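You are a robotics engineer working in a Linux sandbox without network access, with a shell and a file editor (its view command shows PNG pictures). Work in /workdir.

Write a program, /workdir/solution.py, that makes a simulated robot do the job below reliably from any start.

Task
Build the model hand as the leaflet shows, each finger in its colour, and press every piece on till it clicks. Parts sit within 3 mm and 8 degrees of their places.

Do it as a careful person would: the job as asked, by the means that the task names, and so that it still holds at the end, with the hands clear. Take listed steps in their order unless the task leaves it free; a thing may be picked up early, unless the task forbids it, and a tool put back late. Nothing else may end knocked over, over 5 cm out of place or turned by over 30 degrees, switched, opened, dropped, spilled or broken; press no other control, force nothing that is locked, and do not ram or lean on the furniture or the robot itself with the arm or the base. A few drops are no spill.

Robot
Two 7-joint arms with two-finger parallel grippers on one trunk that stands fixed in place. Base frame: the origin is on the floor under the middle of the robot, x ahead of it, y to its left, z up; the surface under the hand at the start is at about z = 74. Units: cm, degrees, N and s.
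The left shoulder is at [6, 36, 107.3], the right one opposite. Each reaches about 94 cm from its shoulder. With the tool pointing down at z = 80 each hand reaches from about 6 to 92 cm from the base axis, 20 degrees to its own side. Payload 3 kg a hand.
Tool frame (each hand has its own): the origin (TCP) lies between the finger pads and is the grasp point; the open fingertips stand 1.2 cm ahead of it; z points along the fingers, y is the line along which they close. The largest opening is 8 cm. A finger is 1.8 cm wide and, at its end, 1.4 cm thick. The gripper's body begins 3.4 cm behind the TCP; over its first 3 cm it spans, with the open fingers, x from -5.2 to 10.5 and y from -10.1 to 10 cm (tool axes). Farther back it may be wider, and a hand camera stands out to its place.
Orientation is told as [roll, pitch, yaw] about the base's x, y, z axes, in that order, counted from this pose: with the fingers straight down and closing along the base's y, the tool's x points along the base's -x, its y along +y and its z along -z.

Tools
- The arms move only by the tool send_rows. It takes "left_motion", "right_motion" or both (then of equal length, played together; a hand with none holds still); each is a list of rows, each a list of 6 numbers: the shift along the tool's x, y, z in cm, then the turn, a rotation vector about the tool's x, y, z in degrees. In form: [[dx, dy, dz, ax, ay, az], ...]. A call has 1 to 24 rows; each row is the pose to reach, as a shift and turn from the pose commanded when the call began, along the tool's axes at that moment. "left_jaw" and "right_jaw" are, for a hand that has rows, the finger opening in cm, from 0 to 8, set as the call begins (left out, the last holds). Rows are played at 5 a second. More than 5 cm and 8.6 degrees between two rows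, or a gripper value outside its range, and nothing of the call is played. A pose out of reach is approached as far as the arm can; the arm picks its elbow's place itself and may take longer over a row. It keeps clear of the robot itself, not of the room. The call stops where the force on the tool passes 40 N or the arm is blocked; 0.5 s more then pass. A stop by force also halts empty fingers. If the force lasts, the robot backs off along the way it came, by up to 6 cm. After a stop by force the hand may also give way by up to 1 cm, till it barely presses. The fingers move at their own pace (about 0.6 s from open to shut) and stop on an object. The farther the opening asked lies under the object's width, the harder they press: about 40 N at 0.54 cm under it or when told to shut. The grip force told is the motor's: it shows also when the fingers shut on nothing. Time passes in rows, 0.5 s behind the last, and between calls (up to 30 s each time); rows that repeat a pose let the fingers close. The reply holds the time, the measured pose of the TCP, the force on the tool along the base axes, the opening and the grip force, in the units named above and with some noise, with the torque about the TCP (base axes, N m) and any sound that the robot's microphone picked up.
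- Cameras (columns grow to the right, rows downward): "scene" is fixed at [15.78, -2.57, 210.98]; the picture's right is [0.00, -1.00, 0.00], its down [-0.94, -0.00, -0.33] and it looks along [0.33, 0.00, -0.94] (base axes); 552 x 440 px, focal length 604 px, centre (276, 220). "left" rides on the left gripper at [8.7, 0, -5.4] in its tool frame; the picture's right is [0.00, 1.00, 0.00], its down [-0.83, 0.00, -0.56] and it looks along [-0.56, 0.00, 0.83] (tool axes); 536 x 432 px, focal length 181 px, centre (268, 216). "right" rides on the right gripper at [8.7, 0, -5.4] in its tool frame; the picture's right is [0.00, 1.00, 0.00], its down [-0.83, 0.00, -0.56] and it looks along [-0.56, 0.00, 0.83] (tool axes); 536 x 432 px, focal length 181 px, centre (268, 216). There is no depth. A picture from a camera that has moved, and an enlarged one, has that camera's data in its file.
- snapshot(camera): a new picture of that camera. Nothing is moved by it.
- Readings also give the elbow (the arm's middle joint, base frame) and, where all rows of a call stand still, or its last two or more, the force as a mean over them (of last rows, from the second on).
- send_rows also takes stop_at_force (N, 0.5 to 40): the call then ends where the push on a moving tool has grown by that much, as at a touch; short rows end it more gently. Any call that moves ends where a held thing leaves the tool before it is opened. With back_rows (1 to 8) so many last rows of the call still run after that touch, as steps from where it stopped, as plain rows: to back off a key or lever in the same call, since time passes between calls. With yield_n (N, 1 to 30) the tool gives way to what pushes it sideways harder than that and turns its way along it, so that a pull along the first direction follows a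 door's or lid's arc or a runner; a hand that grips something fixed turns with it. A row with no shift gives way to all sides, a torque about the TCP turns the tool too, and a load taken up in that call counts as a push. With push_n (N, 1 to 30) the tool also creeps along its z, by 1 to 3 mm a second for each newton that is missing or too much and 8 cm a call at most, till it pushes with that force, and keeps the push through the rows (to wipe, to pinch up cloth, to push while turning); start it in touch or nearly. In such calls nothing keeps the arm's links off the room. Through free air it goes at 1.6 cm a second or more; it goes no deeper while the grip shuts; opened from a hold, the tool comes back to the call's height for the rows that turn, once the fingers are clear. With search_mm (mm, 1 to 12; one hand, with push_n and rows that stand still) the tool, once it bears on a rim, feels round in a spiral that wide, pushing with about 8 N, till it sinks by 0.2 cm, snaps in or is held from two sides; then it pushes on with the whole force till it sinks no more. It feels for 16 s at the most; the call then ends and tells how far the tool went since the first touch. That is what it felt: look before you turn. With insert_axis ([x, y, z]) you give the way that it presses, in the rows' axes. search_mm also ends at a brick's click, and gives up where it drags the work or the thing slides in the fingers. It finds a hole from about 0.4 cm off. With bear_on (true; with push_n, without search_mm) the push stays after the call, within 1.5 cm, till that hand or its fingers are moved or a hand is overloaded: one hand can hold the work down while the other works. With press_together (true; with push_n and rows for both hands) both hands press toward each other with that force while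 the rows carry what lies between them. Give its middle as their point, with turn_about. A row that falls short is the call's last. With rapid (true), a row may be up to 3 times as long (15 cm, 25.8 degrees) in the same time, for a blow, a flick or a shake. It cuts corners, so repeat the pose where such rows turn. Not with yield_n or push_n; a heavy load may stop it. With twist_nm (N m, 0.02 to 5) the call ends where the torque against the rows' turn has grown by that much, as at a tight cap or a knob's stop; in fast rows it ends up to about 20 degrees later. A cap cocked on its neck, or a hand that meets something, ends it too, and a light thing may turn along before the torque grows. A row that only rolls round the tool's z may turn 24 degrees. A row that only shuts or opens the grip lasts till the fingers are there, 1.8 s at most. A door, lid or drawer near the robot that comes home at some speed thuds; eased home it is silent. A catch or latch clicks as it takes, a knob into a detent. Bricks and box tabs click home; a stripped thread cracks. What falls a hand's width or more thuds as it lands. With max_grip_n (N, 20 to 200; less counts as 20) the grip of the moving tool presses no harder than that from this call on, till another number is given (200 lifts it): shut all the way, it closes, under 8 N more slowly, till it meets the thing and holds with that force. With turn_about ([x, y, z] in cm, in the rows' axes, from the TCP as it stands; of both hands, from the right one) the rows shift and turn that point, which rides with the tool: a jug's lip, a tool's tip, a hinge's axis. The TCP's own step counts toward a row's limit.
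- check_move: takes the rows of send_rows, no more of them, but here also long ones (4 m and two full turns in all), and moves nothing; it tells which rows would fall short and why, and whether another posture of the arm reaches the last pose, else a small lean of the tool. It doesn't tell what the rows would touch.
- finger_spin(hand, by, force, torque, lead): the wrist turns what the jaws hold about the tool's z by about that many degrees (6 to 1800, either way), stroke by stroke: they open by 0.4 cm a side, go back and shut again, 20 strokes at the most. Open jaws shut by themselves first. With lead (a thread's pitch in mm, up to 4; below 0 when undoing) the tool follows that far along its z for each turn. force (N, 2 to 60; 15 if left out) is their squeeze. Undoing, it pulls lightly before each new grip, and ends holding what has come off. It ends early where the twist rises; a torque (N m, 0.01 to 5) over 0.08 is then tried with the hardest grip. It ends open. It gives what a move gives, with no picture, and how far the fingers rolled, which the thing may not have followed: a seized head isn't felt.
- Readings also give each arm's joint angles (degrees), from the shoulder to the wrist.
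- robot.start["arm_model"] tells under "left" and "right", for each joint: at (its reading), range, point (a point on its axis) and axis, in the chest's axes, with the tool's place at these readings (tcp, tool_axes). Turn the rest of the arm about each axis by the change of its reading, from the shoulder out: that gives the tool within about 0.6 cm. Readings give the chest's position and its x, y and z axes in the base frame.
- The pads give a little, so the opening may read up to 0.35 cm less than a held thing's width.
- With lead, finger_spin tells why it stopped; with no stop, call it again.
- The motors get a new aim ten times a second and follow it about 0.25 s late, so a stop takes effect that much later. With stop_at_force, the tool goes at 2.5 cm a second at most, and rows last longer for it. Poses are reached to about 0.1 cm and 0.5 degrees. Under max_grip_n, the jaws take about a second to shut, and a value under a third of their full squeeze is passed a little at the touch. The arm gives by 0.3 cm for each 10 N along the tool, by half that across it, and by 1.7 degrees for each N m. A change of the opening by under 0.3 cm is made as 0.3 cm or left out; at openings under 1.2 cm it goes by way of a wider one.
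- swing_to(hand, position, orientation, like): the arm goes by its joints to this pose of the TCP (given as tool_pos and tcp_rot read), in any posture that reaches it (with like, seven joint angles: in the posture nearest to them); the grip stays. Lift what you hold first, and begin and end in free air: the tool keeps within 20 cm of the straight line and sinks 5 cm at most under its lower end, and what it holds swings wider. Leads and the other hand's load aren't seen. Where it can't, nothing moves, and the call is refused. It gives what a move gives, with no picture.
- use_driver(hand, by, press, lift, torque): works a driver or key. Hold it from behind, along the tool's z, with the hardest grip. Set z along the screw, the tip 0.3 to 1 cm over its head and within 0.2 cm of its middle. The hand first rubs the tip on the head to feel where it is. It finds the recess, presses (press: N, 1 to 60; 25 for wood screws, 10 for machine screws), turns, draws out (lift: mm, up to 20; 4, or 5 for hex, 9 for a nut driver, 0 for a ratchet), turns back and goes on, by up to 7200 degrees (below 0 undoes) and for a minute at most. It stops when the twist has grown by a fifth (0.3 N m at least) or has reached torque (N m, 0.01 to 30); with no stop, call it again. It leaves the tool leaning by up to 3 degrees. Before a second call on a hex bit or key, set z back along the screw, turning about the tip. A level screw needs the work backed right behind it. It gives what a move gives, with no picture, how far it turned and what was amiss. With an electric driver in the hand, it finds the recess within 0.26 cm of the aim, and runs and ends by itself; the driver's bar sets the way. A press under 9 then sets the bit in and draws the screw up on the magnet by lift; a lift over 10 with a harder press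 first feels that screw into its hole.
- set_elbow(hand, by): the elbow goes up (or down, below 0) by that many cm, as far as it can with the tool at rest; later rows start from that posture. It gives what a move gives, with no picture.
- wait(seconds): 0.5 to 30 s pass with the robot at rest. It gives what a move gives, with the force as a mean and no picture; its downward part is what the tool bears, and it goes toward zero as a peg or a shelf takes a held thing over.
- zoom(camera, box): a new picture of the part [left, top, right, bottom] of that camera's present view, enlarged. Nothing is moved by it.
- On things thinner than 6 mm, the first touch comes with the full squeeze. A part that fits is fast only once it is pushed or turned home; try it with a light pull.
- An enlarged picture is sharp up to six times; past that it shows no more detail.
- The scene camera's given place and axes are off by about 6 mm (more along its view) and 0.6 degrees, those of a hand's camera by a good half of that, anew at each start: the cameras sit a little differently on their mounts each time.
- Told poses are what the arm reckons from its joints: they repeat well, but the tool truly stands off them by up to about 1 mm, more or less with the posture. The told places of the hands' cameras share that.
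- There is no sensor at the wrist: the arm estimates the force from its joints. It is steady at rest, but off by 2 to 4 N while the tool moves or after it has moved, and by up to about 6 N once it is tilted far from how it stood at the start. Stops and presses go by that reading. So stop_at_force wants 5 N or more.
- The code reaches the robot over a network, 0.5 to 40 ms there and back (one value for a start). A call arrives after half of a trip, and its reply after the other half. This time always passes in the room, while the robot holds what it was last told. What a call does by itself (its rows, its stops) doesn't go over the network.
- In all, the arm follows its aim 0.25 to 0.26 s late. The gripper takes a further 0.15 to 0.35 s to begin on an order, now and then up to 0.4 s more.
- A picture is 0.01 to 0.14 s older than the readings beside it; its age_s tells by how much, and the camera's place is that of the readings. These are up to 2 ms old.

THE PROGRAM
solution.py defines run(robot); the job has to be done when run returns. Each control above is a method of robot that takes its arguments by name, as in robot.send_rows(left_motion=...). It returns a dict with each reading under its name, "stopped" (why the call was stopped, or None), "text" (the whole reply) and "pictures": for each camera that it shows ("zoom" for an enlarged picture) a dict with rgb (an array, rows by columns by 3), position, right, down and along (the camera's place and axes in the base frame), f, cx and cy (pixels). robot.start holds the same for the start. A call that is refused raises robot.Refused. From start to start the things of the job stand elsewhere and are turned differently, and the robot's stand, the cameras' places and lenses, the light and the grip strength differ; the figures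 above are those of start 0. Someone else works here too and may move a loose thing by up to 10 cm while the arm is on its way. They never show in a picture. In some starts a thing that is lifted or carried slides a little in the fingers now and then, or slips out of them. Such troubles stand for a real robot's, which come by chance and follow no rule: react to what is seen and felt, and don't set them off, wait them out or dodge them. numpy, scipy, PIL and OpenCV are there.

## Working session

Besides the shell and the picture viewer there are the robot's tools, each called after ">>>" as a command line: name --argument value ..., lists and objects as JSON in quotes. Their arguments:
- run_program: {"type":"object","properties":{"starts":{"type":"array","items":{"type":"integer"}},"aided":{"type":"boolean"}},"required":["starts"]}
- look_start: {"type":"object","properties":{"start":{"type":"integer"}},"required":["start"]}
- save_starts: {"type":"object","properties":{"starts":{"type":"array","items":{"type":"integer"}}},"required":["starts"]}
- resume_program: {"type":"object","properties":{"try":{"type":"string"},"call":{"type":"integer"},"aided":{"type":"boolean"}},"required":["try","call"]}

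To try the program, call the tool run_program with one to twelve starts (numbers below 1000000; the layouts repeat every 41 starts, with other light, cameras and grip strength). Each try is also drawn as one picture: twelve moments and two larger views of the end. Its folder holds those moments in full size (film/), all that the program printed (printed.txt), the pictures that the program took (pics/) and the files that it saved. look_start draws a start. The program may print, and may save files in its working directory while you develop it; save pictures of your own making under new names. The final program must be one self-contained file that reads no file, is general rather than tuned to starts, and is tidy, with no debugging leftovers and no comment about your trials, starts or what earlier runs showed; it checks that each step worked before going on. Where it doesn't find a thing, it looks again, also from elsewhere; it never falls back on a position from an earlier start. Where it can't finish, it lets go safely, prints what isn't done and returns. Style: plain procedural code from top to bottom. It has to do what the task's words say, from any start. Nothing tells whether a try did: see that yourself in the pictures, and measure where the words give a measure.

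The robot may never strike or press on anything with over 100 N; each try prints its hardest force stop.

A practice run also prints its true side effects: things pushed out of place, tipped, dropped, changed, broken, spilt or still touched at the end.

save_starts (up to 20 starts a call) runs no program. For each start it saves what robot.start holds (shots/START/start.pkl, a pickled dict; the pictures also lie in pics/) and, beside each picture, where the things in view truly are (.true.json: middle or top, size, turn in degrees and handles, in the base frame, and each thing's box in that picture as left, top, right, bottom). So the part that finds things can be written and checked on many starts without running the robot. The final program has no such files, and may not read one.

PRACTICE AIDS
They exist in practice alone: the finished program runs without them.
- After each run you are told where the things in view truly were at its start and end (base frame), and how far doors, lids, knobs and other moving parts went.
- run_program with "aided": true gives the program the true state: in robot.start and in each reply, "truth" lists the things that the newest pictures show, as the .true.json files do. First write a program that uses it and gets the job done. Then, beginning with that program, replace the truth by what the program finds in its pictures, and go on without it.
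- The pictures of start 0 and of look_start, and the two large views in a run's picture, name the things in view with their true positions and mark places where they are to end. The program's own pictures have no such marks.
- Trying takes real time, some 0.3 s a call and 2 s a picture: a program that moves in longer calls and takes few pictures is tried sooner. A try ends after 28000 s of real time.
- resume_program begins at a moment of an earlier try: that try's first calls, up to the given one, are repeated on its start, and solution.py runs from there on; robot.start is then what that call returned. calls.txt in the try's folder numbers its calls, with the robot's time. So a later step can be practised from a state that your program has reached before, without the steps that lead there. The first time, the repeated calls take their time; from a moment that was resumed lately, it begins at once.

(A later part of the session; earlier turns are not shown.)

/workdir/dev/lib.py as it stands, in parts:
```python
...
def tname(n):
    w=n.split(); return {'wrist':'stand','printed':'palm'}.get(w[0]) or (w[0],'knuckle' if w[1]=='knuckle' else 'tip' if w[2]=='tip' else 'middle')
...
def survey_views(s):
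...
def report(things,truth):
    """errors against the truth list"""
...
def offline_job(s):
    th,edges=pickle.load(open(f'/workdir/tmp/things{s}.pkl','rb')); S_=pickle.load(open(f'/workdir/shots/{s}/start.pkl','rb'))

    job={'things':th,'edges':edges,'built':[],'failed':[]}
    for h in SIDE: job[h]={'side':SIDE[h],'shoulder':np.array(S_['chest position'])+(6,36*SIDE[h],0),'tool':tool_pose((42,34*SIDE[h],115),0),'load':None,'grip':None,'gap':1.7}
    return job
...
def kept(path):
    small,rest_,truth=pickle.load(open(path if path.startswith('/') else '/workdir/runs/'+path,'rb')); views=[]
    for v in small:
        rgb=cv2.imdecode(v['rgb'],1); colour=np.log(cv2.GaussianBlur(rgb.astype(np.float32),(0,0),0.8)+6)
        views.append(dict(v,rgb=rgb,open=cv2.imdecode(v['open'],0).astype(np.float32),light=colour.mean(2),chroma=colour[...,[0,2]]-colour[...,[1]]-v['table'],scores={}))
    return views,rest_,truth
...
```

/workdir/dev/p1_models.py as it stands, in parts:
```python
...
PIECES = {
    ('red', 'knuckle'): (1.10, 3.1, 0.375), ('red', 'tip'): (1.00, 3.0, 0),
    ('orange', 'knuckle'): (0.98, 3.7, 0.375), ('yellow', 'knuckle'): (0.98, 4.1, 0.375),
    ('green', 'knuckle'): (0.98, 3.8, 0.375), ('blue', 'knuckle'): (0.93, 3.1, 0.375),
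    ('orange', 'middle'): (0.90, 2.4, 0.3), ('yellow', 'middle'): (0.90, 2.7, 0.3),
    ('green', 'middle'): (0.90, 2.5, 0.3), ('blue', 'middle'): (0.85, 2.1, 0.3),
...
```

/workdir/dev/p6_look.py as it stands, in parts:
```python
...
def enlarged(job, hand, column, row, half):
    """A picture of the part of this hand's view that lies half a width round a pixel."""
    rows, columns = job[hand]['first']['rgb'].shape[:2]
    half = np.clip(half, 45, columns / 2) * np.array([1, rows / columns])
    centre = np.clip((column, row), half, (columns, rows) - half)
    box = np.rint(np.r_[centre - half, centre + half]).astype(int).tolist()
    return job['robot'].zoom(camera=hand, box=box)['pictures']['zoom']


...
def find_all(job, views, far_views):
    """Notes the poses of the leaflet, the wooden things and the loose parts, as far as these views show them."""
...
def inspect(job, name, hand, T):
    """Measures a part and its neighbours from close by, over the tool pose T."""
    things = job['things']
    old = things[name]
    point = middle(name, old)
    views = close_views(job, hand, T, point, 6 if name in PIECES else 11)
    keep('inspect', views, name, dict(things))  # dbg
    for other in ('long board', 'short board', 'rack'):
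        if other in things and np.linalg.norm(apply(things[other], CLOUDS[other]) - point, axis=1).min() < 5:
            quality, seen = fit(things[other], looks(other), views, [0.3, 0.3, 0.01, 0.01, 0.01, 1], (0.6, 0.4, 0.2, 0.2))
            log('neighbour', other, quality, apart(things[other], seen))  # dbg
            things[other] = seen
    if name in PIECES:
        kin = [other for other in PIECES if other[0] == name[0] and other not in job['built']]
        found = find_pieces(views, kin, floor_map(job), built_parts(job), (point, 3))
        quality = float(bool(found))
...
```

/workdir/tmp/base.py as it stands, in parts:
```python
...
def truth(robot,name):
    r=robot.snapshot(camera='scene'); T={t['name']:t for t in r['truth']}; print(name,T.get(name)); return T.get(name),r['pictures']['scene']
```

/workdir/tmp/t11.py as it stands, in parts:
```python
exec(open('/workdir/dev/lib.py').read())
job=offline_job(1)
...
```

>>> run_program --starts '[64,66,67,68,69,70,73,74,75,76,78,79]' --aided true

```text
start 64: the program crashed; ended at 23 s after 25 calls; force stops 0; side effects: none; picture: runs/031_start64/film.png
truly, at the start (base frame, cm): wrist stand middle [54.1, -4.7, 77.8], turned 19.0 degrees; printed palm middle [72.6, -14.3, 75.2], turned 163.0 degrees; red knuckle joint middle [69.6, 0.4, 75.0], turned -28.0 degrees; red finger tip middle [55.0, 13.8, 74.9], turned -5.0 degrees; orange knuckle joint middle [71.1, 30.9, 74.9], turned -89.0 degrees; orange finger joint middle [70.0, -31.1, 74.9], turned -95.0 degrees; orange finger tip middle [48.6, 6.8, 74.8], turned 166.0 degrees; yellow knuckle joint middle [88.2, -22.4, 74.9], turned -139.0 degrees; yellow finger joint middle [56.2, 28.8, 74.9], turned -169.0 degrees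; yellow finger tip middle [75.7, -40.0, 74.8], turned 42.0 degrees; green knuckle joint middle [56.7, -41.4, 75.2], turned -34.0 degrees; green finger joint middle [77.1, 21.9, 74.9], turned -31.0 degrees; green finger tip middle [49.8, 36.1, 74.8], turned -43.0 degrees; blue knuckle joint middle [52.9, -26.7, 74.9], turned -113.0 degrees; blue finger joint middle [49.9, -18.5, 74.8], turned -174.0 degrees; blue finger tip middle [48.5, 11.2, 74.7], turned 85.0 degrees
truly, at the end (base frame, cm): wrist stand middle [54.1, -4.7, 77.8], turned 19.0 degrees; printed palm middle [72.6, -14.3, 75.2], turned 163.0 degrees; red knuckle joint middle [69.6, 0.4, 75.0], turned -28.0 degrees; red finger tip middle [55.0, 13.8, 74.9], turned -5.0 degrees; orange knuckle joint middle [71.1, 30.9, 74.9], turned -89.0 degrees; orange finger joint middle [70.0, -31.1, 74.9], turned -95.0 degrees; orange finger tip middle [48.6, 6.8, 74.8], turned 166.0 degrees; yellow knuckle joint middle [88.2, -22.4, 74.9], turned -139.0 degrees; yellow finger joint middle [56.2, 28.8, 74.9], turned -169.0 degrees; yellow finger tip middle [75.7, -40.0, 74.8], turned 42.0 degrees; green knuckle joint middle [56.7, -41.4, 75.2], turned -34.0 degrees; green finger joint middle [77.1, 21.9, 74.9], turned -31.0 degrees; green finger tip middle [49.8, 36.1, 74.8], turned -43.0 degrees; blue knuckle joint middle [52.9, -26.7, 74.9], turned -113.0 degrees; blue finger joint middle [49.9, -18.5, 74.8], turned -174.0 degrees; blue finger tip middle [48.5, 11.2, 74.7], turned 85.0 degrees
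surveyed

start 66: the program crashed; ended at 23 s after 25 calls; force stops 0; side effects: none; picture: runs/031_start66/film.png
truly, at the start (base frame, cm): wrist stand middle [52.6, -11.6, 77.8], turned -105.0 degrees; printed palm middle [69.0, -15.4, 75.2], turned 38.0 degrees; red knuckle joint middle [74.1, 26.2, 75.0], turned 112.0 degrees; red finger tip middle [49.0, 12.5, 74.9], turned 97.0 degrees; orange knuckle joint middle [46.7, 1.8, 74.9], turned 95.0 degrees; orange finger joint middle [55.7, -34.8, 74.9], turned 31.0 degrees; orange finger tip middle [55.9, 29.4, 74.8], turned 127.0 degrees; yellow knuckle joint middle [76.7, -3.0, 74.9], turned 61.0 degrees; yellow finger joint middle [74.7, 19.0, 74.9], turned -167.0 degrees; yellow finger tip middle [43.2, -39.4, 74.8], turned -104.0 degrees; green knuckle joint middle [64.2, -29.0, 75.8], turned 96.0 degrees; green finger joint middle [72.2, 10.8, 74.9], turned 122.0 degrees; green finger tip middle [52.7, 21.8, 74.8], turned -38.0 degrees; blue knuckle joint middle [62.9, -34.9, 75.8], turned 140.0 degrees; blue finger joint middle [83.3, -34.0, 74.8], turned -92.0 degrees; blue finger tip middle [66.0, 13.1, 75.6], turned 159.0 degrees
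truly, at the end (base frame, cm): wrist stand middle [52.6, -11.6, 77.8], turned -105.0 degrees; printed palm middle [69.0, -15.4, 75.2], turned 38.0 degrees; red knuckle joint middle [74.1, 26.2, 75.0], turned 112.0 degrees; red finger tip middle [49.0, 12.5, 74.9], turned 97.0 degrees; orange knuckle joint middle [46.7, 1.8, 74.9], turned 95.0 degrees; orange finger joint middle [55.7, -34.8, 74.9], turned 31.0 degrees; orange finger tip middle [55.9, 29.4, 74.8], turned 127.0 degrees; yellow knuckle joint middle [76.7, -3.0, 74.9], turned 61.0 degrees; yellow finger joint middle [74.7, 19.0, 74.9], turned -167.0 degrees; green knuckle joint middle [64.2, -29.0, 75.8], turned 96.0 degrees; green finger joint middle [72.2, 10.8, 74.9], turned 122.0 degrees; green finger tip middle [52.7, 21.8, 74.8], turned -38.0 degrees; blue knuckle joint middle [62.9, -34.9, 75.8], turned 140.0 degrees; blue finger joint middle [83.3, -34.0, 74.8], turned -92.0 degrees; blue finger tip middle [66.0, 13.1, 75.6], turned 159.0 degrees; palm rest middle [76.5, -30.0, 75.4], turned -90.0 degrees
surveyed

start 67: the program crashed; ended at 26 s after 27 calls; force stops 0; side effects: none; picture: runs/031_start67/film.png
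truly, at the start (base frame, cm): wrist stand middle [45.2, 13.7, 77.8], turned -96.0 degrees; printed palm middle [78.5, -33.2, 75.2], turned -107.0 degrees; red knuckle joint middle [77.6, 7.5, 75.0], turned 158.0 degrees; red finger tip middle [71.5, 36.5, 74.9], turned -131.0 degrees; orange knuckle joint middle [76.6, 23.6, 74.9], turned -28.0 degrees; orange finger joint middle [69.7, 3.2, 74.9], turned 106.0 degrees; orange finger tip middle [73.3, 33.2, 74.8], turned 54.0 degrees; yellow knuckle joint middle [40.8, -25.8, 74.9], turned -25.0 degrees; yellow finger joint middle [52.9, -4.1, 74.9], turned 134.0 degrees; yellow finger tip middle [66.5, -18.0, 75.7], turned -12.0 degrees; green knuckle joint middle [65.9, -36.9, 74.9], turned -176.0 degrees; green finger joint middle [51.5, 31.5, 74.9], turned -74.0 degrees; green finger tip middle [57.6, 13.8, 75.7], turned -164.0 degrees; blue knuckle joint middle [50.2, -14.8, 74.9], turned -122.0 degrees; blue finger joint middle [54.4, -11.4, 74.8], turned -114.0 degrees; blue finger tip middle [73.6, 16.0, 74.7], turned 19.0 degrees
truly, at the end (base frame, cm): wrist stand middle [45.2, 13.7, 77.8], turned -96.0 degrees; printed palm middle [78.5, -33.2, 75.2], turned -107.0 degrees; red knuckle joint middle [77.6, 7.5, 75.0], turned 158.0 degrees; red finger tip middle [71.5, 36.5, 74.9], turned -131.0 degrees; orange knuckle joint middle [76.6, 23.6, 74.9], turned -28.0 degrees; orange finger joint middle [69.7, 3.2, 74.9], turned 106.0 degrees; orange finger tip middle [73.3, 33.2, 74.8], turned 54.0 degrees; yellow knuckle joint middle [40.8, -25.8, 74.9], turned -25.0 degrees; yellow finger joint middle [52.9, -4.1, 74.9], turned 134.0 degrees; yellow finger tip middle [66.5, -18.0, 75.7], turned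 -12.0 degrees; green knuckle joint middle [65.9, -36.9, 74.9], turned -176.0 degrees; green finger joint middle [51.5, 31.5, 74.9], turned -74.0 degrees; green finger tip middle [57.6, 13.8, 75.7], turned -164.0 degrees; blue knuckle joint middle [50.2, -14.8, 74.9], turned -122.0 degrees; blue finger joint middle [54.4, -11.4, 74.8], turned -114.0 degrees; blue finger tip middle [73.6, 16.0, 74.7], turned 19.0 degrees
surveyed

start 68: the program crashed; ended at 23 s after 25 calls; force stops 0; side effects: none; picture: runs/031_start68/film.png
truly, at the start (base frame, cm): wrist stand middle [60.9, -12.7, 77.8], turned 83.0 degrees; printed palm middle [89.8, -27.9, 75.5], turned 94.0 degrees; red knuckle joint middle [76.6, 10.4, 75.0], turned 84.0 degrees; red finger tip middle [82.6, 6.6, 74.9], turned 156.0 degrees; orange knuckle joint middle [79.9, 18.0, 74.9], turned -66.0 degrees; orange finger joint middle [66.9, -38.0, 75.8], turned -15.0 degrees; orange finger tip middle [72.7, 0.2, 74.8], turned -12.0 degrees; yellow knuckle joint middle [72.8, -38.3, 74.9], turned -160.0 degrees; yellow finger joint middle [83.7, -3.7, 74.9], turned -113.0 degrees; yellow finger tip middle [74.3, -6.9, 74.8], turned 153.0 degrees; green knuckle joint middle [51.1, -25.9, 74.9], turned -128.0 degrees; green finger joint middle [73.1, -16.3, 74.9], turned 122.0 degrees; green finger tip middle [52.4, 21.5, 74.8], turned 47.0 degrees; blue knuckle joint middle [77.5, -42.3, 74.9], turned -174.0 degrees; blue finger joint middle [71.5, -45.5, 74.8], turned 54.0 degrees; blue finger tip middle [58.6, 8.2, 74.7], turned 49.0 degrees
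truly, at the end (base frame, cm): wrist stand middle [60.9, -12.7, 77.8], turned 83.0 degrees; printed palm middle [89.8, -27.9, 75.5], turned 94.0 degrees; red knuckle joint middle [76.6, 10.4, 75.0], turned 84.0 degrees; red finger tip middle [82.6, 6.6, 74.9], turned 156.0 degrees; orange knuckle joint middle [79.9, 18.0, 74.9], turned -66.0 degrees; orange finger joint middle [66.9, -38.0, 75.8], turned -15.0 degrees; orange finger tip middle [72.7, 0.2, 74.8], turned -12.0 degrees; yellow knuckle joint middle [72.8, -38.3, 74.9], turned -160.0 degrees; yellow finger joint middle [83.7, -3.7, 74.9], turned -113.0 degrees; yellow finger tip middle [74.3, -6.9, 74.8], turned 153.0 degrees; green knuckle joint middle [51.1, -25.9, 74.9], turned -128.0 degrees; green finger joint middle [73.1, -16.3, 74.9], turned 122.0 degrees; green finger tip middle [52.4, 21.5, 74.8], turned 47.0 degrees; blue knuckle joint middle [77.5, -42.3, 74.9], turned -174.0 degrees; blue finger joint middle [71.5, -45.5, 74.8], turned 54.0 degrees; blue finger tip middle [58.6, 8.2, 74.7], turned 49.0 degrees
surveyed

start 69: the program crashed; ended at 23 s after 25 calls; force stops 0; side effects: none; picture: runs/031_start69/film.png
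truly, at the start (base frame, cm): wrist stand middle [68.1, -17.6, 77.8], turned 169.0 degrees; printed palm middle [88.9, -30.8, 75.5], turned 62.0 degrees; red knuckle joint middle [77.7, -5.8, 75.0], turned -157.0 degrees; red finger tip middle [59.9, 28.2, 74.9], turned 11.0 degrees; orange knuckle joint middle [50.2, 5.9, 74.9], turned 178.0 degrees; orange finger joint middle [81.4, -17.7, 74.9], turned 78.0 degrees; orange finger tip middle [73.2, 15.0, 75.7], turned -23.0 degrees; yellow knuckle joint middle [53.5, -21.1, 74.9], turned 44.0 degrees; yellow finger joint middle [62.4, -0.7, 74.9], turned 16.0 degrees; yellow finger tip middle [80.9, -42.4, 74.8], turned -19.0 degrees; green knuckle joint middle [68.0, -4.0, 74.9], turned 132.0 degrees; green finger joint middle [76.6, -1.0, 74.9], turned 126.0 degrees; green finger tip middle [80.0, 20.9, 74.8], turned 104.0 degrees; blue knuckle joint middle [61.7, -47.0, 74.9], turned 69.0 degrees; blue finger joint middle [54.8, -14.1, 74.8], turned -94.0 degrees; blue finger tip middle [66.8, 29.5, 74.7], turned 38.0 degrees
truly, at the end (base frame, cm): wrist stand middle [68.1, -17.6, 77.8], turned 169.0 degrees; printed palm middle [88.9, -30.8, 75.5], turned 62.0 degrees; red knuckle joint middle [77.7, -5.8, 75.0], turned -157.0 degrees; red finger tip middle [59.9, 28.2, 74.9], turned 11.0 degrees; orange knuckle joint middle [50.2, 5.9, 74.9], turned 178.0 degrees; orange finger joint middle [81.4, -17.7, 74.9], turned 78.0 degrees; orange finger tip middle [73.2, 15.0, 75.7], turned -23.0 degrees; yellow knuckle joint middle [53.5, -21.1, 74.9], turned 44.0 degrees; yellow finger joint middle [62.4, -0.7, 74.9], turned 16.0 degrees; yellow finger tip middle [80.9, -42.4, 74.8], turned -19.0 degrees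; green knuckle joint middle [68.0, -4.0, 74.9], turned 132.0 degrees; green finger joint middle [76.6, -1.0, 74.9], turned 126.0 degrees; green finger tip middle [80.0, 20.9, 74.8], turned 104.0 degrees; blue knuckle joint middle [61.7, -47.0, 74.9], turned 69.0 degrees; blue finger joint middle [54.8, -14.1, 74.8], turned -94.0 degrees; blue finger tip middle [66.8, 29.5, 74.7], turned 38.0 degrees
surveyed

start 70: the program crashed; ended at 23 s after 25 calls; force stops 0; side effects: none; picture: runs/031_start70/film.png
truly, at the start (base frame, cm): wrist stand middle [67.9, -6.3, 77.8], turned 91.0 degrees; printed palm middle [81.6, -14.3, 75.2], turned 102.0 degrees; red knuckle joint middle [54.8, 8.7, 75.0], turned -101.0 degrees; red finger tip middle [52.4, -13.8, 74.9], turned 116.0 degrees; orange knuckle joint middle [49.9, -5.2, 74.9], turned 71.0 degrees; orange finger joint middle [75.5, -34.1, 74.9], turned 120.0 degrees; orange finger tip middle [80.6, 2.4, 74.8], turned -103.0 degrees; yellow knuckle joint middle [47.9, -39.7, 74.9], turned 16.0 degrees; yellow finger joint middle [75.7, 15.8, 74.9], turned -176.0 degrees; yellow finger tip middle [60.6, -20.3, 74.8], turned -154.0 degrees; green knuckle joint middle [92.4, -35.3, 74.9], turned 149.0 degrees; green finger joint middle [57.3, -2.6, 74.9], turned 73.0 degrees; green finger tip middle [66.1, 27.2, 74.8], turned 58.0 degrees; blue knuckle joint middle [77.3, -5.4, 74.9], turned -41.0 degrees; blue finger joint middle [69.4, -47.3, 74.8], turned -18.0 degrees; blue finger tip middle [48.8, 16.8, 74.7], turned 161.0 degrees
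truly, at the end (base frame, cm): wrist stand middle [67.9, -6.3, 77.8], turned 91.0 degrees; printed palm middle [81.6, -14.3, 75.2], turned 102.0 degrees; red knuckle joint middle [54.8, 8.7, 75.0], turned -101.0 degrees; red finger tip middle [52.4, -13.8, 74.9], turned 116.0 degrees; orange knuckle joint middle [49.9, -5.2, 74.9], turned 71.0 degrees; orange finger joint middle [75.5, -34.1, 74.9], turned 120.0 degrees; orange finger tip middle [80.6, 2.4, 74.8], turned -103.0 degrees; yellow knuckle joint middle [47.9, -39.7, 74.9], turned 16.0 degrees; yellow finger joint middle [75.7, 15.8, 74.9], turned -176.0 degrees; yellow finger tip middle [60.6, -20.3, 74.8], turned -154.0 degrees; green knuckle joint middle [92.4, -35.3, 74.9], turned 149.0 degrees; green finger joint middle [57.3, -2.6, 74.9], turned 73.0 degrees; green finger tip middle [66.1, 27.2, 74.8], turned 58.0 degrees; blue knuckle joint middle [77.3, -5.4, 74.9], turned -41.0 degrees; blue finger joint middle [69.4, -47.3, 74.8], turned -18.0 degrees; blue finger tip middle [48.8, 16.8, 74.7], turned 161.0 degrees
surveyed

start 73: the program crashed; ended at 23 s after 25 calls; force stops 0; side effects: none; picture: runs/031_start73/film.png
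truly, at the start (base frame, cm): wrist stand middle [69.3, -2.7, 77.8], turned 34.0 degrees; printed palm middle [83.3, -36.0, 75.2], turned 12.0 degrees; red knuckle joint middle [57.7, 9.5, 75.0], turned -98.0 degrees; red finger tip middle [81.9, -9.2, 74.9], turned -4.0 degrees; orange knuckle joint middle [55.8, 26.9, 74.9], turned -94.0 degrees; orange finger joint middle [55.5, -24.3, 74.9], turned -37.0 degrees; orange finger tip middle [56.9, -9.1, 74.8], turned 85.0 degrees; yellow knuckle joint middle [69.8, -34.8, 75.8], turned 78.0 degrees; yellow finger joint middle [77.5, 8.1, 74.9], turned -40.0 degrees; yellow finger tip middle [77.3, -15.6, 74.8], turned 138.0 degrees; green knuckle joint middle [56.5, -17.5, 74.9], turned -45.0 degrees; green finger joint middle [70.8, 13.3, 75.8], turned 104.0 degrees; green finger tip middle [54.0, -0.7, 74.8], turned -180.0 degrees; blue knuckle joint middle [61.4, -35.6, 75.8], turned -4.0 degrees; blue finger joint middle [72.1, -14.3, 74.8], turned -73.0 degrees; blue finger tip middle [69.0, 19.4, 75.6], turned 140.0 degrees
truly, at the end (base frame, cm): wrist stand middle [69.3, -2.7, 77.8], turned 34.0 degrees; printed palm middle [83.3, -36.0, 75.2], turned 12.0 degrees; red knuckle joint middle [57.7, 9.5, 75.0], turned -98.0 degrees; red finger tip middle [81.9, -9.2, 74.9], turned -4.0 degrees; orange knuckle joint middle [55.8, 26.9, 74.9], turned -94.0 degrees; orange finger joint middle [55.5, -24.3, 74.9], turned -37.0 degrees; orange finger tip middle [56.9, -9.1, 74.8], turned 85.0 degrees; yellow knuckle joint middle [69.8, -34.8, 75.8], turned 78.0 degrees; yellow finger joint middle [77.5, 8.1, 74.9], turned -40.0 degrees; yellow finger tip middle [77.3, -15.6, 74.8], turned 138.0 degrees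; green knuckle joint middle [56.5, -17.5, 74.9], turned -45.0 degrees; green finger joint middle [70.8, 13.3, 75.8], turned 104.0 degrees; green finger tip middle [54.0, -0.7, 74.8], turned -180.0 degrees; blue knuckle joint middle [61.4, -35.6, 75.8], turned -4.0 degrees; blue finger joint middle [72.1, -14.3, 74.8], turned -73.0 degrees; blue finger tip middle [69.0, 19.4, 75.6], turned 140.0 degrees
surveyed

start 74: the program crashed; ended at 23 s after 25 calls; force stops 0; side effects: none; picture: runs/031_start74/film.png
truly, at the start (base frame, cm): wrist stand middle [55.5, -8.3, 77.8], turned 3.0 degrees; printed palm middle [79.6, -34.9, 75.2], turned 96.0 degrees; red knuckle joint middle [80.3, 0.9, 75.0], turned 82.0 degrees; red finger tip middle [77.2, 0.4, 74.9], turned 7.0 degrees; orange knuckle joint middle [62.0, 10.0, 74.9], turned 109.0 degrees; orange finger joint middle [72.8, -6.1, 74.9], turned -147.0 degrees; orange finger tip middle [70.9, 25.7, 75.7], turned 172.0 degrees; yellow knuckle joint middle [59.7, -20.6, 75.8], turned 21.0 degrees; yellow finger joint middle [63.8, 13.1, 74.9], turned -108.0 degrees; yellow finger tip middle [50.1, -20.6, 74.8], turned -10.0 degrees; green knuckle joint middle [67.7, -38.3, 74.9], turned -56.0 degrees; green finger joint middle [80.4, 34.5, 74.9], turned -117.0 degrees; green finger tip middle [51.0, 24.5, 74.8], turned -54.0 degrees; blue knuckle joint middle [83.3, -8.6, 74.9], turned 102.0 degrees; blue finger joint middle [55.3, 1.7, 74.8], turned 28.0 degrees; blue finger tip middle [55.5, 34.3, 74.7], turned -50.0 degrees
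truly, at the end (base frame, cm): wrist stand middle [55.5, -8.3, 77.8], turned 3.0 degrees; printed palm middle [79.6, -34.9, 75.2], turned 96.0 degrees; red knuckle joint middle [80.3, 0.9, 75.0], turned 82.0 degrees; red finger tip middle [77.2, 0.4, 74.9], turned 7.0 degrees; orange knuckle joint middle [62.0, 10.0, 74.9], turned 109.0 degrees; orange finger joint middle [72.8, -6.1, 74.9], turned -147.0 degrees; orange finger tip middle [70.9, 25.7, 75.7], turned 172.0 degrees; yellow knuckle joint middle [59.7, -20.6, 75.8], turned 21.0 degrees; yellow finger joint middle [63.8, 13.1, 74.9], turned -108.0 degrees; yellow finger tip middle [50.1, -20.6, 74.8], turned -10.0 degrees; green knuckle joint middle [67.7, -38.3, 74.9], turned -56.0 degrees; green finger joint middle [80.4, 34.5, 74.9], turned -117.0 degrees; green finger tip middle [51.0, 24.5, 74.8], turned -54.0 degrees; blue knuckle joint middle [83.3, -8.6, 74.9], turned 102.0 degrees; blue finger joint middle [55.3, 1.7, 74.8], turned 28.0 degrees; blue finger tip middle [55.5, 34.3, 74.7], turned -50.0 degrees
surveyed

start 75: the program crashed; ended at 24 s after 25 calls; force stops 0; side effects: none; picture: runs/031_start75/film.png
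truly, at the start (base frame, cm): wrist stand middle [74.3, -12.0, 77.8], turned 102.0 degrees; printed palm middle [62.1, -10.4, 75.2], turned 94.0 degrees; red knuckle joint middle [69.1, 34.4, 75.1], turned 66.0 degrees; red finger tip middle [80.0, 19.7, 74.9], turned -39.0 degrees; orange knuckle joint middle [56.9, 1.1, 74.9], turned -166.0 degrees; orange finger joint middle [66.5, -23.0, 74.9], turned -160.0 degrees; orange finger tip middle [49.0, 13.8, 74.8], turned 168.0 degrees; yellow knuckle joint middle [62.9, 2.9, 74.9], turned -73.0 degrees; yellow finger joint middle [76.0, 2.8, 74.9], turned 116.0 degrees; yellow finger tip middle [55.7, -35.6, 74.8], turned -60.0 degrees; green knuckle joint middle [77.4, -40.5, 75.0], turned -19.0 degrees; green finger joint middle [83.5, -18.1, 74.9], turned 33.0 degrees; green finger tip middle [55.3, 11.2, 74.8], turned 83.0 degrees; blue knuckle joint middle [73.8, -30.9, 74.9], turned -138.0 degrees; blue finger joint middle [83.8, -39.2, 74.8], turned 162.0 degrees; blue finger tip middle [62.0, 24.0, 74.7], turned -39.0 degrees
truly, at the end (base frame, cm): wrist stand middle [74.3, -12.0, 77.8], turned 102.0 degrees; printed palm middle [62.1, -10.4, 75.2], turned 94.0 degrees; red knuckle joint middle [69.1, 34.4, 75.1], turned 66.0 degrees; red finger tip middle [80.0, 19.7, 74.9], turned -39.0 degrees; orange knuckle joint middle [56.9, 1.1, 74.9], turned -166.0 degrees; orange finger joint middle [66.5, -23.0, 74.9], turned -160.0 degrees; orange finger tip middle [49.0, 13.8, 74.8], turned 168.0 degrees; yellow knuckle joint middle [62.9, 2.9, 74.9], turned -73.0 degrees; yellow finger joint middle [76.0, 2.8, 74.9], turned 116.0 degrees; yellow finger tip middle [55.7, -35.6, 74.8], turned -60.0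 degrees; green knuckle joint middle [77.4, -40.5, 75.0], turned -19.0 degrees; green finger joint middle [83.5, -18.1, 74.9], turned 33.0 degrees; green finger tip middle [55.3, 11.2, 74.8], turned 83.0 degrees; blue knuckle joint middle [73.8, -30.9, 74.9], turned -138.0 degrees; blue finger joint middle [83.8, -39.2, 74.8], turned 162.0 degrees; blue finger tip middle [62.0, 24.0, 74.7], turned -39.0 degrees
surveyed

start 76: the program crashed; ended at 26 s after 27 calls; force stops 0; side effects: none; picture: runs/031_start76/film.png
truly, at the start (base frame, cm): wrist stand middle [63.3, 1.4, 77.8], turned -172.0 degrees; printed palm middle [81.6, -31.8, 75.2], turned 39.0 degrees; red knuckle joint middle [57.0, 15.0, 75.0], turned 64.0 degrees; red finger tip middle [79.0, 29.1, 74.9], turned -132.0 degrees; orange knuckle joint middle [49.2, 30.1, 74.9], turned 130.0 degrees; orange finger joint middle [65.1, -30.3, 74.9], turned 138.0 degrees; orange finger tip middle [50.1, 23.5, 74.8], turned 167.0 degrees; yellow knuckle joint middle [78.9, 2.4, 74.9], turned -76.0 degrees; yellow finger joint middle [68.4, 46.0, 74.9], turned 150.0 degrees; yellow finger tip middle [79.6, -4.3, 74.8], turned -107.0 degrees; green knuckle joint middle [49.3, -10.9, 74.9], turned 91.0 degrees; green finger joint middle [58.5, 21.4, 74.9], turned -164.0 degrees; green finger tip middle [81.2, 20.3, 74.8], turned 62.0 degrees; blue knuckle joint middle [75.1, -15.6, 74.9], turned 163.0 degrees; blue finger joint middle [75.0, -2.0, 74.8], turned -110.0 degrees; blue finger tip middle [71.4, 34.8, 75.6], turned -93.0 degrees
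truly, at the end (base frame, cm): wrist stand middle [63.3, 1.4, 77.8], turned -172.0 degrees; printed palm middle [81.6, -31.8, 75.2], turned 39.0 degrees; red knuckle joint middle [57.0, 15.0, 75.0], turned 64.0 degrees; red finger tip middle [79.0, 29.1, 74.9], turned -132.0 degrees; orange knuckle joint middle [49.2, 30.1, 74.9], turned 130.0 degrees; orange finger joint middle [65.1, -30.3, 74.9], turned 138.0 degrees; orange finger tip middle [50.1, 23.5, 74.8], turned 167.0 degrees; yellow knuckle joint middle [78.9, 2.4, 74.9], turned -76.0 degrees; yellow finger joint middle [68.4, 46.0, 74.9], turned 150.0 degrees; yellow finger tip middle [79.6, -4.3, 74.8], turned -107.0 degrees; green knuckle joint middle [49.3, -10.9, 74.9], turned 91.0 degrees; green finger joint middle [58.5, 21.4, 74.9], turned -164.0 degrees; green finger tip middle [81.2, 20.3, 74.8], turned 62.0 degrees; blue knuckle joint middle [75.1, -15.6, 74.9], turned 163.0 degrees; blue finger joint middle [75.0, -2.0, 74.8], turned -110.0 degrees; blue finger tip middle [71.4, 34.8, 75.6], turned -93.0 degrees
surveyed

start 78: the program crashed; ended at 23 s after 25 calls; force stops 0; side effects: none; picture: runs/031_start78/film.png
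truly, at the start (base frame, cm): wrist stand middle [51.8, -5.8, 77.8], turned 137.0 degrees; printed palm middle [87.8, -24.6, 78.7], turned -116.0 degrees; red knuckle joint middle [69.5, 3.6, 75.0], turned 79.0 degrees; red finger tip middle [69.5, -6.6, 74.9], turned 34.0 degrees; orange knuckle joint middle [75.7, 16.8, 74.9], turned 108.0 degrees; orange finger joint middle [67.9, -12.4, 74.9], turned -55.0 degrees; orange finger tip middle [59.5, 26.3, 75.7], turned 20.0 degrees; yellow knuckle joint middle [68.1, -38.7, 75.3], turned 74.0 degrees; yellow finger joint middle [79.1, -5.3, 74.9], turned -6.0 degrees; yellow finger tip middle [50.3, -26.6, 74.8], turned -12.0 degrees; green knuckle joint middle [64.8, -20.1, 75.0], turned 68.0 degrees; green finger joint middle [51.0, 24.5, 74.9], turned -59.0 degrees; green finger tip middle [78.3, 2.0, 74.8], turned -120.0 degrees; blue knuckle joint middle [48.7, -32.3, 74.9], turned -143.0 degrees; blue finger joint middle [57.1, -18.5, 74.8], turned 83.0 degrees; blue finger tip middle [71.5, 21.9, 74.7], turned -150.0 degrees
truly, at the end (base frame, cm): wrist stand middle [51.8, -5.8, 77.8], turned 137.0 degrees; printed palm middle [87.8, -24.6, 78.7], turned -116.0 degrees; red knuckle joint middle [69.5, 3.6, 75.0], turned 79.0 degrees; red finger tip middle [69.5, -6.6, 74.9], turned 34.0 degrees; orange knuckle joint middle [75.7, 16.8, 74.9], turned 108.0 degrees; orange finger joint middle [67.9, -12.4, 74.9], turned -55.0 degrees; orange finger tip middle [59.5, 26.3, 75.7], turned 20.0 degrees; yellow knuckle joint middle [68.1, -38.7, 75.3], turned 74.0 degrees; yellow finger joint middle [79.1, -5.3, 74.9], turned -6.0 degrees; yellow finger tip middle [50.3, -26.6, 74.8], turned -12.0 degrees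; green knuckle joint middle [64.8, -20.1, 75.0], turned 68.0 degrees; green finger joint middle [51.0, 24.5, 74.9], turned -59.0 degrees; green finger tip middle [78.3, 2.0, 74.8], turned -120.0 degrees; blue knuckle joint middle [48.7, -32.3, 74.9], turned -143.0 degrees; blue finger joint middle [57.1, -18.5, 74.8], turned 83.0 degrees; blue finger tip middle [71.5, 21.9, 74.7], turned -150.0 degrees
surveyed

start 79: the program crashed; ended at 24 s after 25 calls; force stops 0; side effects: none; picture: runs/031_start79/film.png
truly, at the start (base frame, cm): wrist stand middle [56.1, -5.8, 77.8], turned 87.0 degrees; printed palm middle [65.7, -19.8, 75.2], turned 3.0 degrees; red knuckle joint middle [64.5, 29.1, 75.0], turned -50.0 degrees; red finger tip middle [76.9, -21.5, 74.9], turned -74.0 degrees; orange knuckle joint middle [66.6, -0.9, 74.9], turned -122.0 degrees; orange finger joint middle [77.9, -5.4, 74.9], turned -153.0 degrees; orange finger tip middle [59.2, 20.6, 75.7], turned 54.0 degrees; yellow knuckle joint middle [43.8, -9.1, 74.9], turned -141.0 degrees; yellow finger joint middle [64.1, -3.0, 74.9], turned -90.0 degrees; yellow finger tip middle [73.3, -11.2, 74.8], turned -68.0 degrees; green knuckle joint middle [47.3, -29.9, 74.9], turned 50.0 degrees; green finger joint middle [72.1, 10.9, 74.9], turned 3.0 degrees; green finger tip middle [49.8, 24.2, 74.8], turned -54.0 degrees; blue knuckle joint middle [74.7, -39.2, 74.9], turned 174.0 degrees; blue finger joint middle [68.6, -38.7, 74.8], turned 162.0 degrees; blue finger tip middle [75.4, 24.3, 74.7], turned -49.0 degrees
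truly, at the end (base frame, cm): wrist stand middle [56.1, -5.8, 77.8], turned 87.0 degrees; printed palm middle [65.7, -19.8, 75.2], turned 3.0 degrees; red knuckle joint middle [64.5, 29.1, 75.0], turned -50.0 degrees; red finger tip middle [76.9, -21.5, 74.9], turned -74.0 degrees; orange knuckle joint middle [66.6, -0.9, 74.9], turned -122.0 degrees; orange finger joint middle [77.9, -5.4, 74.9], turned -153.0 degrees; orange finger tip middle [59.2, 20.6, 75.7], turned 54.0 degrees; yellow knuckle joint middle [43.8, -9.1, 74.9], turned -141.0 degrees; yellow finger joint middle [64.1, -3.0, 74.9], turned -90.0 degrees; yellow finger tip middle [73.3, -11.2, 74.8], turned -68.0 degrees; green knuckle joint middle [47.3, -29.9, 74.9], turned 50.0 degrees; green finger joint middle [72.1, 10.9, 74.9], turned 3.0 degrees; green finger tip middle [49.8, 24.2, 74.8], turned -54.0 degrees; blue knuckle joint middle [74.7, -39.2, 74.9], turned 174.0 degrees; blue finger joint middle [68.6, -38.7, 74.8], turned 162.0 degrees; blue finger tip middle [75.4, 24.3, 74.7], turned -49.0 degrees
surveyed
```

>>> run_program --starts '[80,81]' --aided true

```text
start 80: the program crashed; ended at 23 s after 25 calls; force stops 0; side effects: none; picture: runs/032_start80/film.png
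truly, at the start (base frame, cm): wrist stand middle [50.0, -8.1, 77.8], turned 136.0 degrees; printed palm middle [86.1, -29.7, 75.2], turned -50.0 degrees; red knuckle joint middle [66.8, 28.2, 75.0], turned 95.0 degrees; red finger tip middle [66.1, -4.0, 74.9], turned 111.0 degrees; orange knuckle joint middle [71.8, 3.3, 74.9], turned 50.0 degrees; orange finger joint middle [65.8, -45.0, 74.9], turned 72.0 degrees; orange finger tip middle [55.7, -19.1, 74.8], turned 52.0 degrees; yellow knuckle joint middle [53.6, -37.6, 75.5], turned 65.0 degrees; yellow finger joint middle [77.7, -3.3, 74.9], turned -69.0 degrees; yellow finger tip middle [73.1, -17.6, 74.8], turned 125.0 degrees; green knuckle joint middle [68.5, -31.7, 74.9], turned 8.0 degrees; green finger joint middle [72.0, 16.6, 74.9], turned -101.0 degrees; green finger tip middle [76.2, 9.4, 74.8], turned -36.0 degrees; blue knuckle joint middle [49.9, -26.1, 74.9], turned 102.0 degrees; blue finger joint middle [68.0, -38.0, 74.9], turned -128.0 degrees; blue finger tip middle [53.7, 0.6, 74.7], turned 22.0 degrees
truly, at the end (base frame, cm): wrist stand middle [50.0, -8.1, 77.8], turned 136.0 degrees; printed palm middle [86.1, -29.7, 75.2], turned -50.0 degrees; red knuckle joint middle [66.8, 28.2, 75.0], turned 95.0 degrees; red finger tip middle [66.1, -4.0, 74.9], turned 111.0 degrees; orange knuckle joint middle [71.8, 3.3, 74.9], turned 50.0 degrees; orange finger joint middle [65.8, -45.0, 74.9], turned 72.0 degrees; orange finger tip middle [55.7, -19.1, 74.8], turned 52.0 degrees; yellow knuckle joint middle [53.6, -37.6, 75.5], turned 65.0 degrees; yellow finger joint middle [77.7, -3.3, 74.9], turned -69.0 degrees; yellow finger tip middle [73.1, -17.6, 74.8], turned 125.0 degrees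; green knuckle joint middle [68.5, -31.7, 74.9], turned 8.0 degrees; green finger joint middle [72.0, 16.6, 74.9], turned -101.0 degrees; green finger tip middle [76.2, 9.4, 74.8], turned -36.0 degrees; blue knuckle joint middle [49.9, -26.1, 74.9], turned 102.0 degrees; blue finger joint middle [68.0, -38.0, 74.9], turned -128.0 degrees; blue finger tip middle [53.7, 0.6, 74.7], turned 22.0 degrees
surveyed

start 81: the program crashed; ended at 24 s after 25 calls; force stops 0; side effects: none; picture: runs/032_start81/film.png
truly, at the start (base frame, cm): wrist stand middle [65.5, -10.0, 77.8], turned -90.0 degrees; printed palm middle [62.6, -51.2, 75.2], turned -154.0 degrees; red knuckle joint middle [54.2, 2.2, 75.0], turned 119.0 degrees; red finger tip middle [71.5, 21.6, 75.8], turned -77.0 degrees; orange knuckle joint middle [53.9, 14.5, 74.9], turned -76.0 degrees; orange finger joint middle [56.3, -35.3, 74.9], turned 178.0 degrees; orange finger tip middle [82.3, 4.1, 74.8], turned -179.0 degrees; yellow knuckle joint middle [79.9, -11.5, 74.9], turned -89.0 degrees; yellow finger joint middle [68.5, 25.0, 75.8], turned 43.0 degrees; yellow finger tip middle [55.4, -14.2, 74.8], turned -163.0 degrees; green knuckle joint middle [81.4, -39.0, 74.9], turned -78.0 degrees; green finger joint middle [73.1, -4.6, 74.9], turned 71.0 degrees; green finger tip middle [58.4, 3.6, 74.8], turned 111.0 degrees; blue knuckle joint middle [56.1, -23.4, 74.9], turned -70.0 degrees; blue finger joint middle [57.0, -44.8, 74.8], turned 96.0 degrees; blue finger tip middle [80.4, -3.9, 74.7], turned 10.0 degrees
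truly, at the end (base frame, cm): wrist stand middle [65.5, -10.0, 77.8], turned -90.0 degrees; printed palm middle [62.6, -51.2, 75.2], turned -154.0 degrees; red knuckle joint middle [54.2, 2.2, 75.0], turned 119.0 degrees; red finger tip middle [71.5, 21.6, 75.8], turned -77.0 degrees; orange knuckle joint middle [53.9, 14.5, 74.9], turned -76.0 degrees; orange finger joint middle [56.3, -35.3, 74.9], turned 178.0 degrees; orange finger tip middle [82.3, 4.1, 74.8], turned -179.0 degrees; yellow knuckle joint middle [79.9, -11.5, 74.9], turned -89.0 degrees; yellow finger joint middle [68.5, 25.0, 75.8], turned 43.0 degrees; yellow finger tip middle [55.4, -14.2, 74.8], turned -163.0 degrees; green knuckle joint middle [81.4, -39.0, 74.9], turned -78.0 degrees; green finger joint middle [73.1, -4.6, 74.9], turned 71.0 degrees; green finger tip middle [58.4, 3.6, 74.8], turned 111.0 degrees; blue knuckle joint middle [56.1, -23.4, 74.9], turned -70.0 degrees; blue finger joint middle [57.0, -44.8, 74.8], turned 96.0 degrees; blue finger tip middle [80.4, -3.9, 74.7], turned 10.0 degrees
surveyed
```

```bash
cd /workdir && mkdir -p scenes && ls shots | tr '\n' ' ' && ls shots/1 shots/1/pics && ls runs | grep -E '^0(1[4-9]|2)' | tr '\n' ' ' && cat > tmp/t12.py <<'EOF'
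exec(open('/workdir/dev/lib.py').read())
for f in sorted(glob.glob('/workdir/runs/03[012]_*/first.pkl')):
    s=int(f.split('start')[1].split('/')[0]); job,_,_,truth=pickle.load(open(f,'rb'))
    th=job['things']
    print(s%41,[k for k in ('long board','short board','rack') if k not in th],report(th,{t['name']:t for t in truth.values()}),{k:round(v) for k,v in job['edges'].items()}.values())
EOF
python tmp/t12.py | sed -E 's/ +/ /g; s/dict_values//'
```

```text
0 1 10 11 12 13 14 15 16 17 18 19 2 20 21 22 23 24 25 26 27 28 29 3 30 31 32 33 34 35 36 37 38 39 4 40 41 42 5 6 7 8 9 shots/1:
pics
start.pkl

shots/1/pics:
000_left.json
000_left.png
000_left.true.json
000_right.json
000_right.png
000_right.true.json
000_scene.json
000_scene.png
000_scene.true.json
014_start0 014_start1 014_start12 014_start14 014_start18 014_start24 014_start3 014_start30 014_start31 014_start5 014_start7 014_start8 015_start8 016_start8 017_start8 018_start8 019_start8 020_start8 021_start8 022_start8 023_start8 024_start8 025_start8 026_start8 027_start2 027_start4 028_start0 028_start12 028_start36 029_start42 6 [] stand [-0.19 0.39] 0.1 | palm [-0.25 0.04 0. ] yaw -0.4 tilt 90.0/90 ([26, 58, -62])
9 [] stand [ 0.03 -0.41] -0.1 | palm [ 0.22 -0.3 0. ] yaw 0.5 tilt 90.0/90 | green middle [ 0.23 -0.18 0.04] a16 t79/82 ([27, 53, -68])
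10 [] stand [-0.03 0.23] 0.2 | palm [-0.02 0.15 -0. ] yaw 0.7 tilt 90.0/90 ([27, 64, -57])
11 [] stand [0.02 0.25] 0.3 | palm [ 0.3 -0.18 0. ] yaw 0.2 tilt 90.0/90 | red knuckle [-0.07 0.06 -0.03] a180 t89/90 ([22, 58, -62])
13 [] stand [ 0.02 -0.01] 0.2 | palm [-0.06 -0.11 0.12] yaw 179.7 tilt 1.0/0 | green knuckle [ 0.01 -0.16 -0.05] a179 t90/89 ([26, 63, -57])
15 [] stand [ 0.01 -0.16] -0.0 | palm [ 0.02 -0.2 -0. ] yaw 0.0 tilt 90.0/90 ([27, 53, -68])
16 [] stand [ 0.23 -0.09] 0.3 | palm [ 0.3 -0.08 0. ] yaw 0.6 tilt 90.0/90 | orange knuckle [ 0.27 -0.06 -0.05] a179 t89/89 | green knuckle [ 0.33 -0.07 0.27] a11 t100/90 | green tip [ 0.23 -0.03 0.01] a179 t89/90 ([22, 54, -67])
17 [] stand [ 0.08 -0.43] -0.5 | palm [ 0.14 -0.18 0. ] yaw 0.1 tilt 90.0/90 ([10, 58, -62])
19 [] stand [-0.02 0.2 ] -0.6 | palm [0.13 0.13 0. ] yaw 0.0 tilt 90.0/90 ([26, 53, -67])
20 [] stand [-0.04 -0.29] 0.3 | palm [-0.41 -0.16 -0.1 ] yaw 0.7 tilt 90.0/89 | yellow middle [ 0.36 -0.14 0.08] a12 t100/89 ([21, 58, -62])
21 [] stand [ 0.03 -0.17] -0.5 | palm [ 0.15 -0.19 -0.4 ] yaw 0.8 tilt 90.0/88 | orange tip [-0.01 -0.13 0.1 ] a10 t101/92 ([26, 63, -57])
22 [] stand [0.01 0.15] -0.4 | palm [-0.02 0.01 0.23] yaw 0.2 tilt 2.5/0 | green knuckle [-0.01 0.07 -0.05] a180 t89/90 ([27, 53, -67])
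23 [] stand [-0.17 -0.12] 0.3 | palm [-0.12 -0.14 -0. ] yaw 0.2 tilt 90.0/90 | red tip [-0.07 -0.02 0.07] a177 t90/92 | green knuckle [-0.01 -0.4 0.08] a24 t109/110 ([21, 58, -62])
25 [] stand [-0.07 -0.27] -0.2 | palm [-0.07 -0.02 -0. ] yaw 0.8 tilt 90.0/90 ([10, 53, -67])
26 [] stand [0.01 0.03] -0.3 | palm [ 0.04 -0.06 0. ] yaw 0.4 tilt 90.0/90 ([22, 63, -57])
27 [] stand [-0.09 -0.05] 0.5 | palm [ 0.2 -0.14 -0.3 ] yaw 1.6 tilt 90.0/94 ([27, 54, -67])
28 [] stand [0.03 0.06] 0.2 | palm [0.29 0.01 0.14] yaw -0.3 tilt 95.2/94 ([26, 54, -67])
29 [] stand [-0.14 0.13] 0.5 | palm [-0.11 0.06 -0. ] yaw 0.7 tilt 90.0/90 ([26, 54, -67])
32 [] stand [ 0.38 -0.13] -0.7 | palm [ 0.18 -0.11 -0. ] yaw 0.4 tilt 90.0/90 ([27, 58, -62])
33 [] stand [ 0.12 -0.14] 0.2 | palm [ 0.21 -0.32 0. ] yaw 0.7 tilt 90.0/90 | red knuckle [-2.93 -0.74 0.74] a78 t64/89 | red tip [2.88 0.51 0.07] a106 t90/90 ([27, 63, -57])
34 [] stand [ 0.17 -0.13] -0.1 | palm [-0.1 -0.15 -0. ] yaw 0.3 tilt 90.0/90 | blue tip [-0.1 -0. 0.06] a180 t90/90 ([26, 53, -67])
35 [] stand [0.22 0.11] 0.0 | palm [ 0.24 -0. 0. ] yaw 0.5 tilt 90.0/90 ([27, 68, -52])
37 [] stand [ 0.14 -0.02] 0.2 | palm [0.23 0.1 0.1 ] yaw -0.2 tilt 0.8/0 | green knuckle [ 0.21 0.12 -0.05] a178 t89/89 ([10, 58, -62])
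38 [] stand [ 0.02 -0.2 ] 0.1 | palm [ 0.06 -0.06 0. ] yaw -0.3 tilt 90.0/90 | orange knuckle [ 0.07 -0.03 0.05] a180 t90/90 ([22, 53, -67])
39 [] stand [-0.24 -0.01] 0.2 | palm [-0.17 0. -0. ] yaw 0.1 tilt 90.0/90 | blue middle [-0.21 -0.02 -0.08] a177 t89/88 | blue tip [ 0.01 -0.13 0.06] a180 t90/90 ([21, 53, -67])
40 [] stand [-0.35 0.05] 0.1 | palm [-0.17 0.26 -0. ] yaw 0.7 tilt 90.0/90 | yellow middle [-0.33 -0.1 -0.03] a177 t90/89 ([26, 53, -67])
```

```bash
cd /workdir && cat > tmp/mkscenes.py <<'EOF'
exec(open('/workdir/dev/lib.py').read())
def truth_of(L):
    out={}
    for c in ('left','right','scene'):
        d=json.load(open(f'/workdir/shots/{L}/pics/000_{c}.true.json'))
        for t in (d if isinstance(d,list) else d.get('things',d)):
            try: out[tname(t['name'])]=t
            except Exception: pass
    return {k:v for k,v in out.items() if k in PIECES or k in('palm','stand')}
def save(L,job,truth):
    S_=pickle.load(open(f'/workdir/shots/{L}/start.pkl','rb'))
    job['edges']['near']=max(job['edges']['near'],21)
    pickle.dump({'things':job['things'],'edges':job['edges'],'truth':truth,'start':{k:v for k,v in S_.items() if k not in('pictures','text')}},open(f'/workdir/scenes/{L}.pkl','wb'))
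for f in sorted(glob.glob('/workdir/runs/03[012]_*/first.pkl')):
    s=int(f.split('start')[1].split('/')[0]); job,_,_,truth=pickle.load(open(f,'rb')); save(s%41,job,{k:v for k,v in truth.items() if k in PIECES or k in('palm','stand')})
for L in (0,1,3,5,7,8,12,14,18,24,30,31,2,4,36):
    if L in (2,4,36):
        r={2:'027_start2',4:'027_start4',36:'028_start36'}[L]
        views,_,truth=kept(sorted(glob.glob(f'/workdir/runs/{r}/k0*_survey.pkl'))[0]); edges=pickle.load(open(f'/workdir/runs/{r}/c01.pkl','rb'))[0]['edges']; far=[views[1],views[7]]
    else:
        D,cams,views=survey_views(L); edges=offline_job(L)['edges']; truth={}
        wide=[v for v in views if v['f']<200]; far=[v for v in wide if v['eye'][0]>70]
    truth={k:v for k,v in {**truth_of(L),**truth}.items() if k in PIECES or k in('palm','stand')}
    job={'things':{},'built':[],'edges':edges}; find_all(job,views,far)
    print(L,len(views),len(truth),report(job['things'],{t['name']:t for t in truth.values()}),edges,flush=True); save(L,job,truth)
EOF
python tmp/mkscenes.py | sed -E 's/ +/ /g; s/np.float64//g'
```

```text
0 12 16 stand [-0.03 -0.16] -0.1 | palm [ 0.09 -0.22 0. ] yaw -0.1 tilt 90.0/90 {'near': (21.5), 'left': (57.75), 'right': (-61.75)}
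1 12 16 stand [ 0.03 -0.01] 0.0 | palm [ 0.19 -0.05 0. ] yaw 0.3 tilt 90.0/90 {'near': (26.75), 'left': (63.25), 'right': (-57.0)}
3 12 16 stand [0.09 0.11] 0.6 | palm [-0.05 0.09 0.11] yaw 0.7 tilt 84.2/84 | MISSING ('blue', 'middle') {'near': (26.5), 'left': (58.5), 'right': (-61.75)}
5 12 16 stand [ 0.33 -0.16] 0.7 | palm [ 0.43 0.04 -0. ] yaw -0.0 tilt 90.0/90 | orange middle [0.2 0.2 0.19] a18 t106/89 | blue knuckle [0.23 0.24 1.2 ] a63 t26/89 | blue tip [0.04 0.06 0.06] a179 t90/90 {'near': (27.0), 'left': (53.0), 'right': (-67.0)}
7 12 16 stand [ 0.23 -0.33] -0.1 | palm [-0.03 -0.14 -0.3 ] yaw -0.0 tilt 90.0/87 | green knuckle [-0.07 -0.01 -0.05] a179 t90/89 {'near': (21.5), 'left': (58.0), 'right': (-61.75)}
8 12 16 stand [-0.01 0.03] -0.0 | palm [-0.15 0.12 -0.24] yaw -0.5 tilt 3.1/0 {'near': (21.5), 'left': (57.75), 'right': (-61.5)}
12 12 16 stand [-0.09 0.15] 0.1 | palm [-0.08 0.1 0.3 ] yaw 0.1 tilt 82.7/86 {'near': (26.25), 'left': (58.25), 'right': (-61.5)}
14 12 16 stand [0.08 0.12] 0.1 | palm [-0.01 0. 0.73] yaw 0.6 tilt 95.3/90 | yellow tip [0.01 0.26 0.13] a13 t104/92 | MISSING ('blue', 'knuckle') | blue middle [28.02 1.14 0.02] a87 t90/89 {'near': (31.75), 'left': (53.25), 'right': (-66.25)}
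18 12 16 stand [0.09 0.1 ] -0.1 | palm [ 0.07 0.02 -0.07] yaw 0.6 tilt 1.7/0 | orange tip [-0.1 0.09 0.04] a20 t126/130 {'near': (26.75), 'left': (53.5), 'right': (-67.0)}
24 12 16 stand [-0.21 0.1 ] -0.5 | palm [-0.17 -0. 0.03] yaw 0.5 tilt 89.6/90 {'near': (21.5), 'left': (68.25), 'right': (-52.0)}
30 12 16 stand [0.09 0.16] -0.2 | palm [-0.08 0.07 0.07] yaw 0.4 tilt 10.7/13 {'near': (21.75), 'left': (58.75), 'right': (-61.75)}
31 12 16 stand [-0.25 0.08] 0.1 | palm [0.14 0.03 0.3 ] yaw 0.2 tilt 94.7/93 {'near': (21.5), 'left': (63.0), 'right': (-57.0)}Traceback (most recent call last):
  File "/workdir/tmp/mkscenes.py", line 19, in <module>
    views,_,truth=kept(sorted(glob.glob(f'/workdir/runs/{r}/k0*_survey.pkl'))[0]); edges=pickle.load(open(f'/workdir/runs/{r}/c01.pkl','rb'))[0]['edges']; far=[views[1],views[7]]
                                                                                                     ~~~~^^^^^^^^^^^^^^^^^^^^^^^^^^^^^^^^^^^
FileNotFoundError: [Errno 2] No such file or directory: '/workdir/runs/027_start2/c01.pkl'
```

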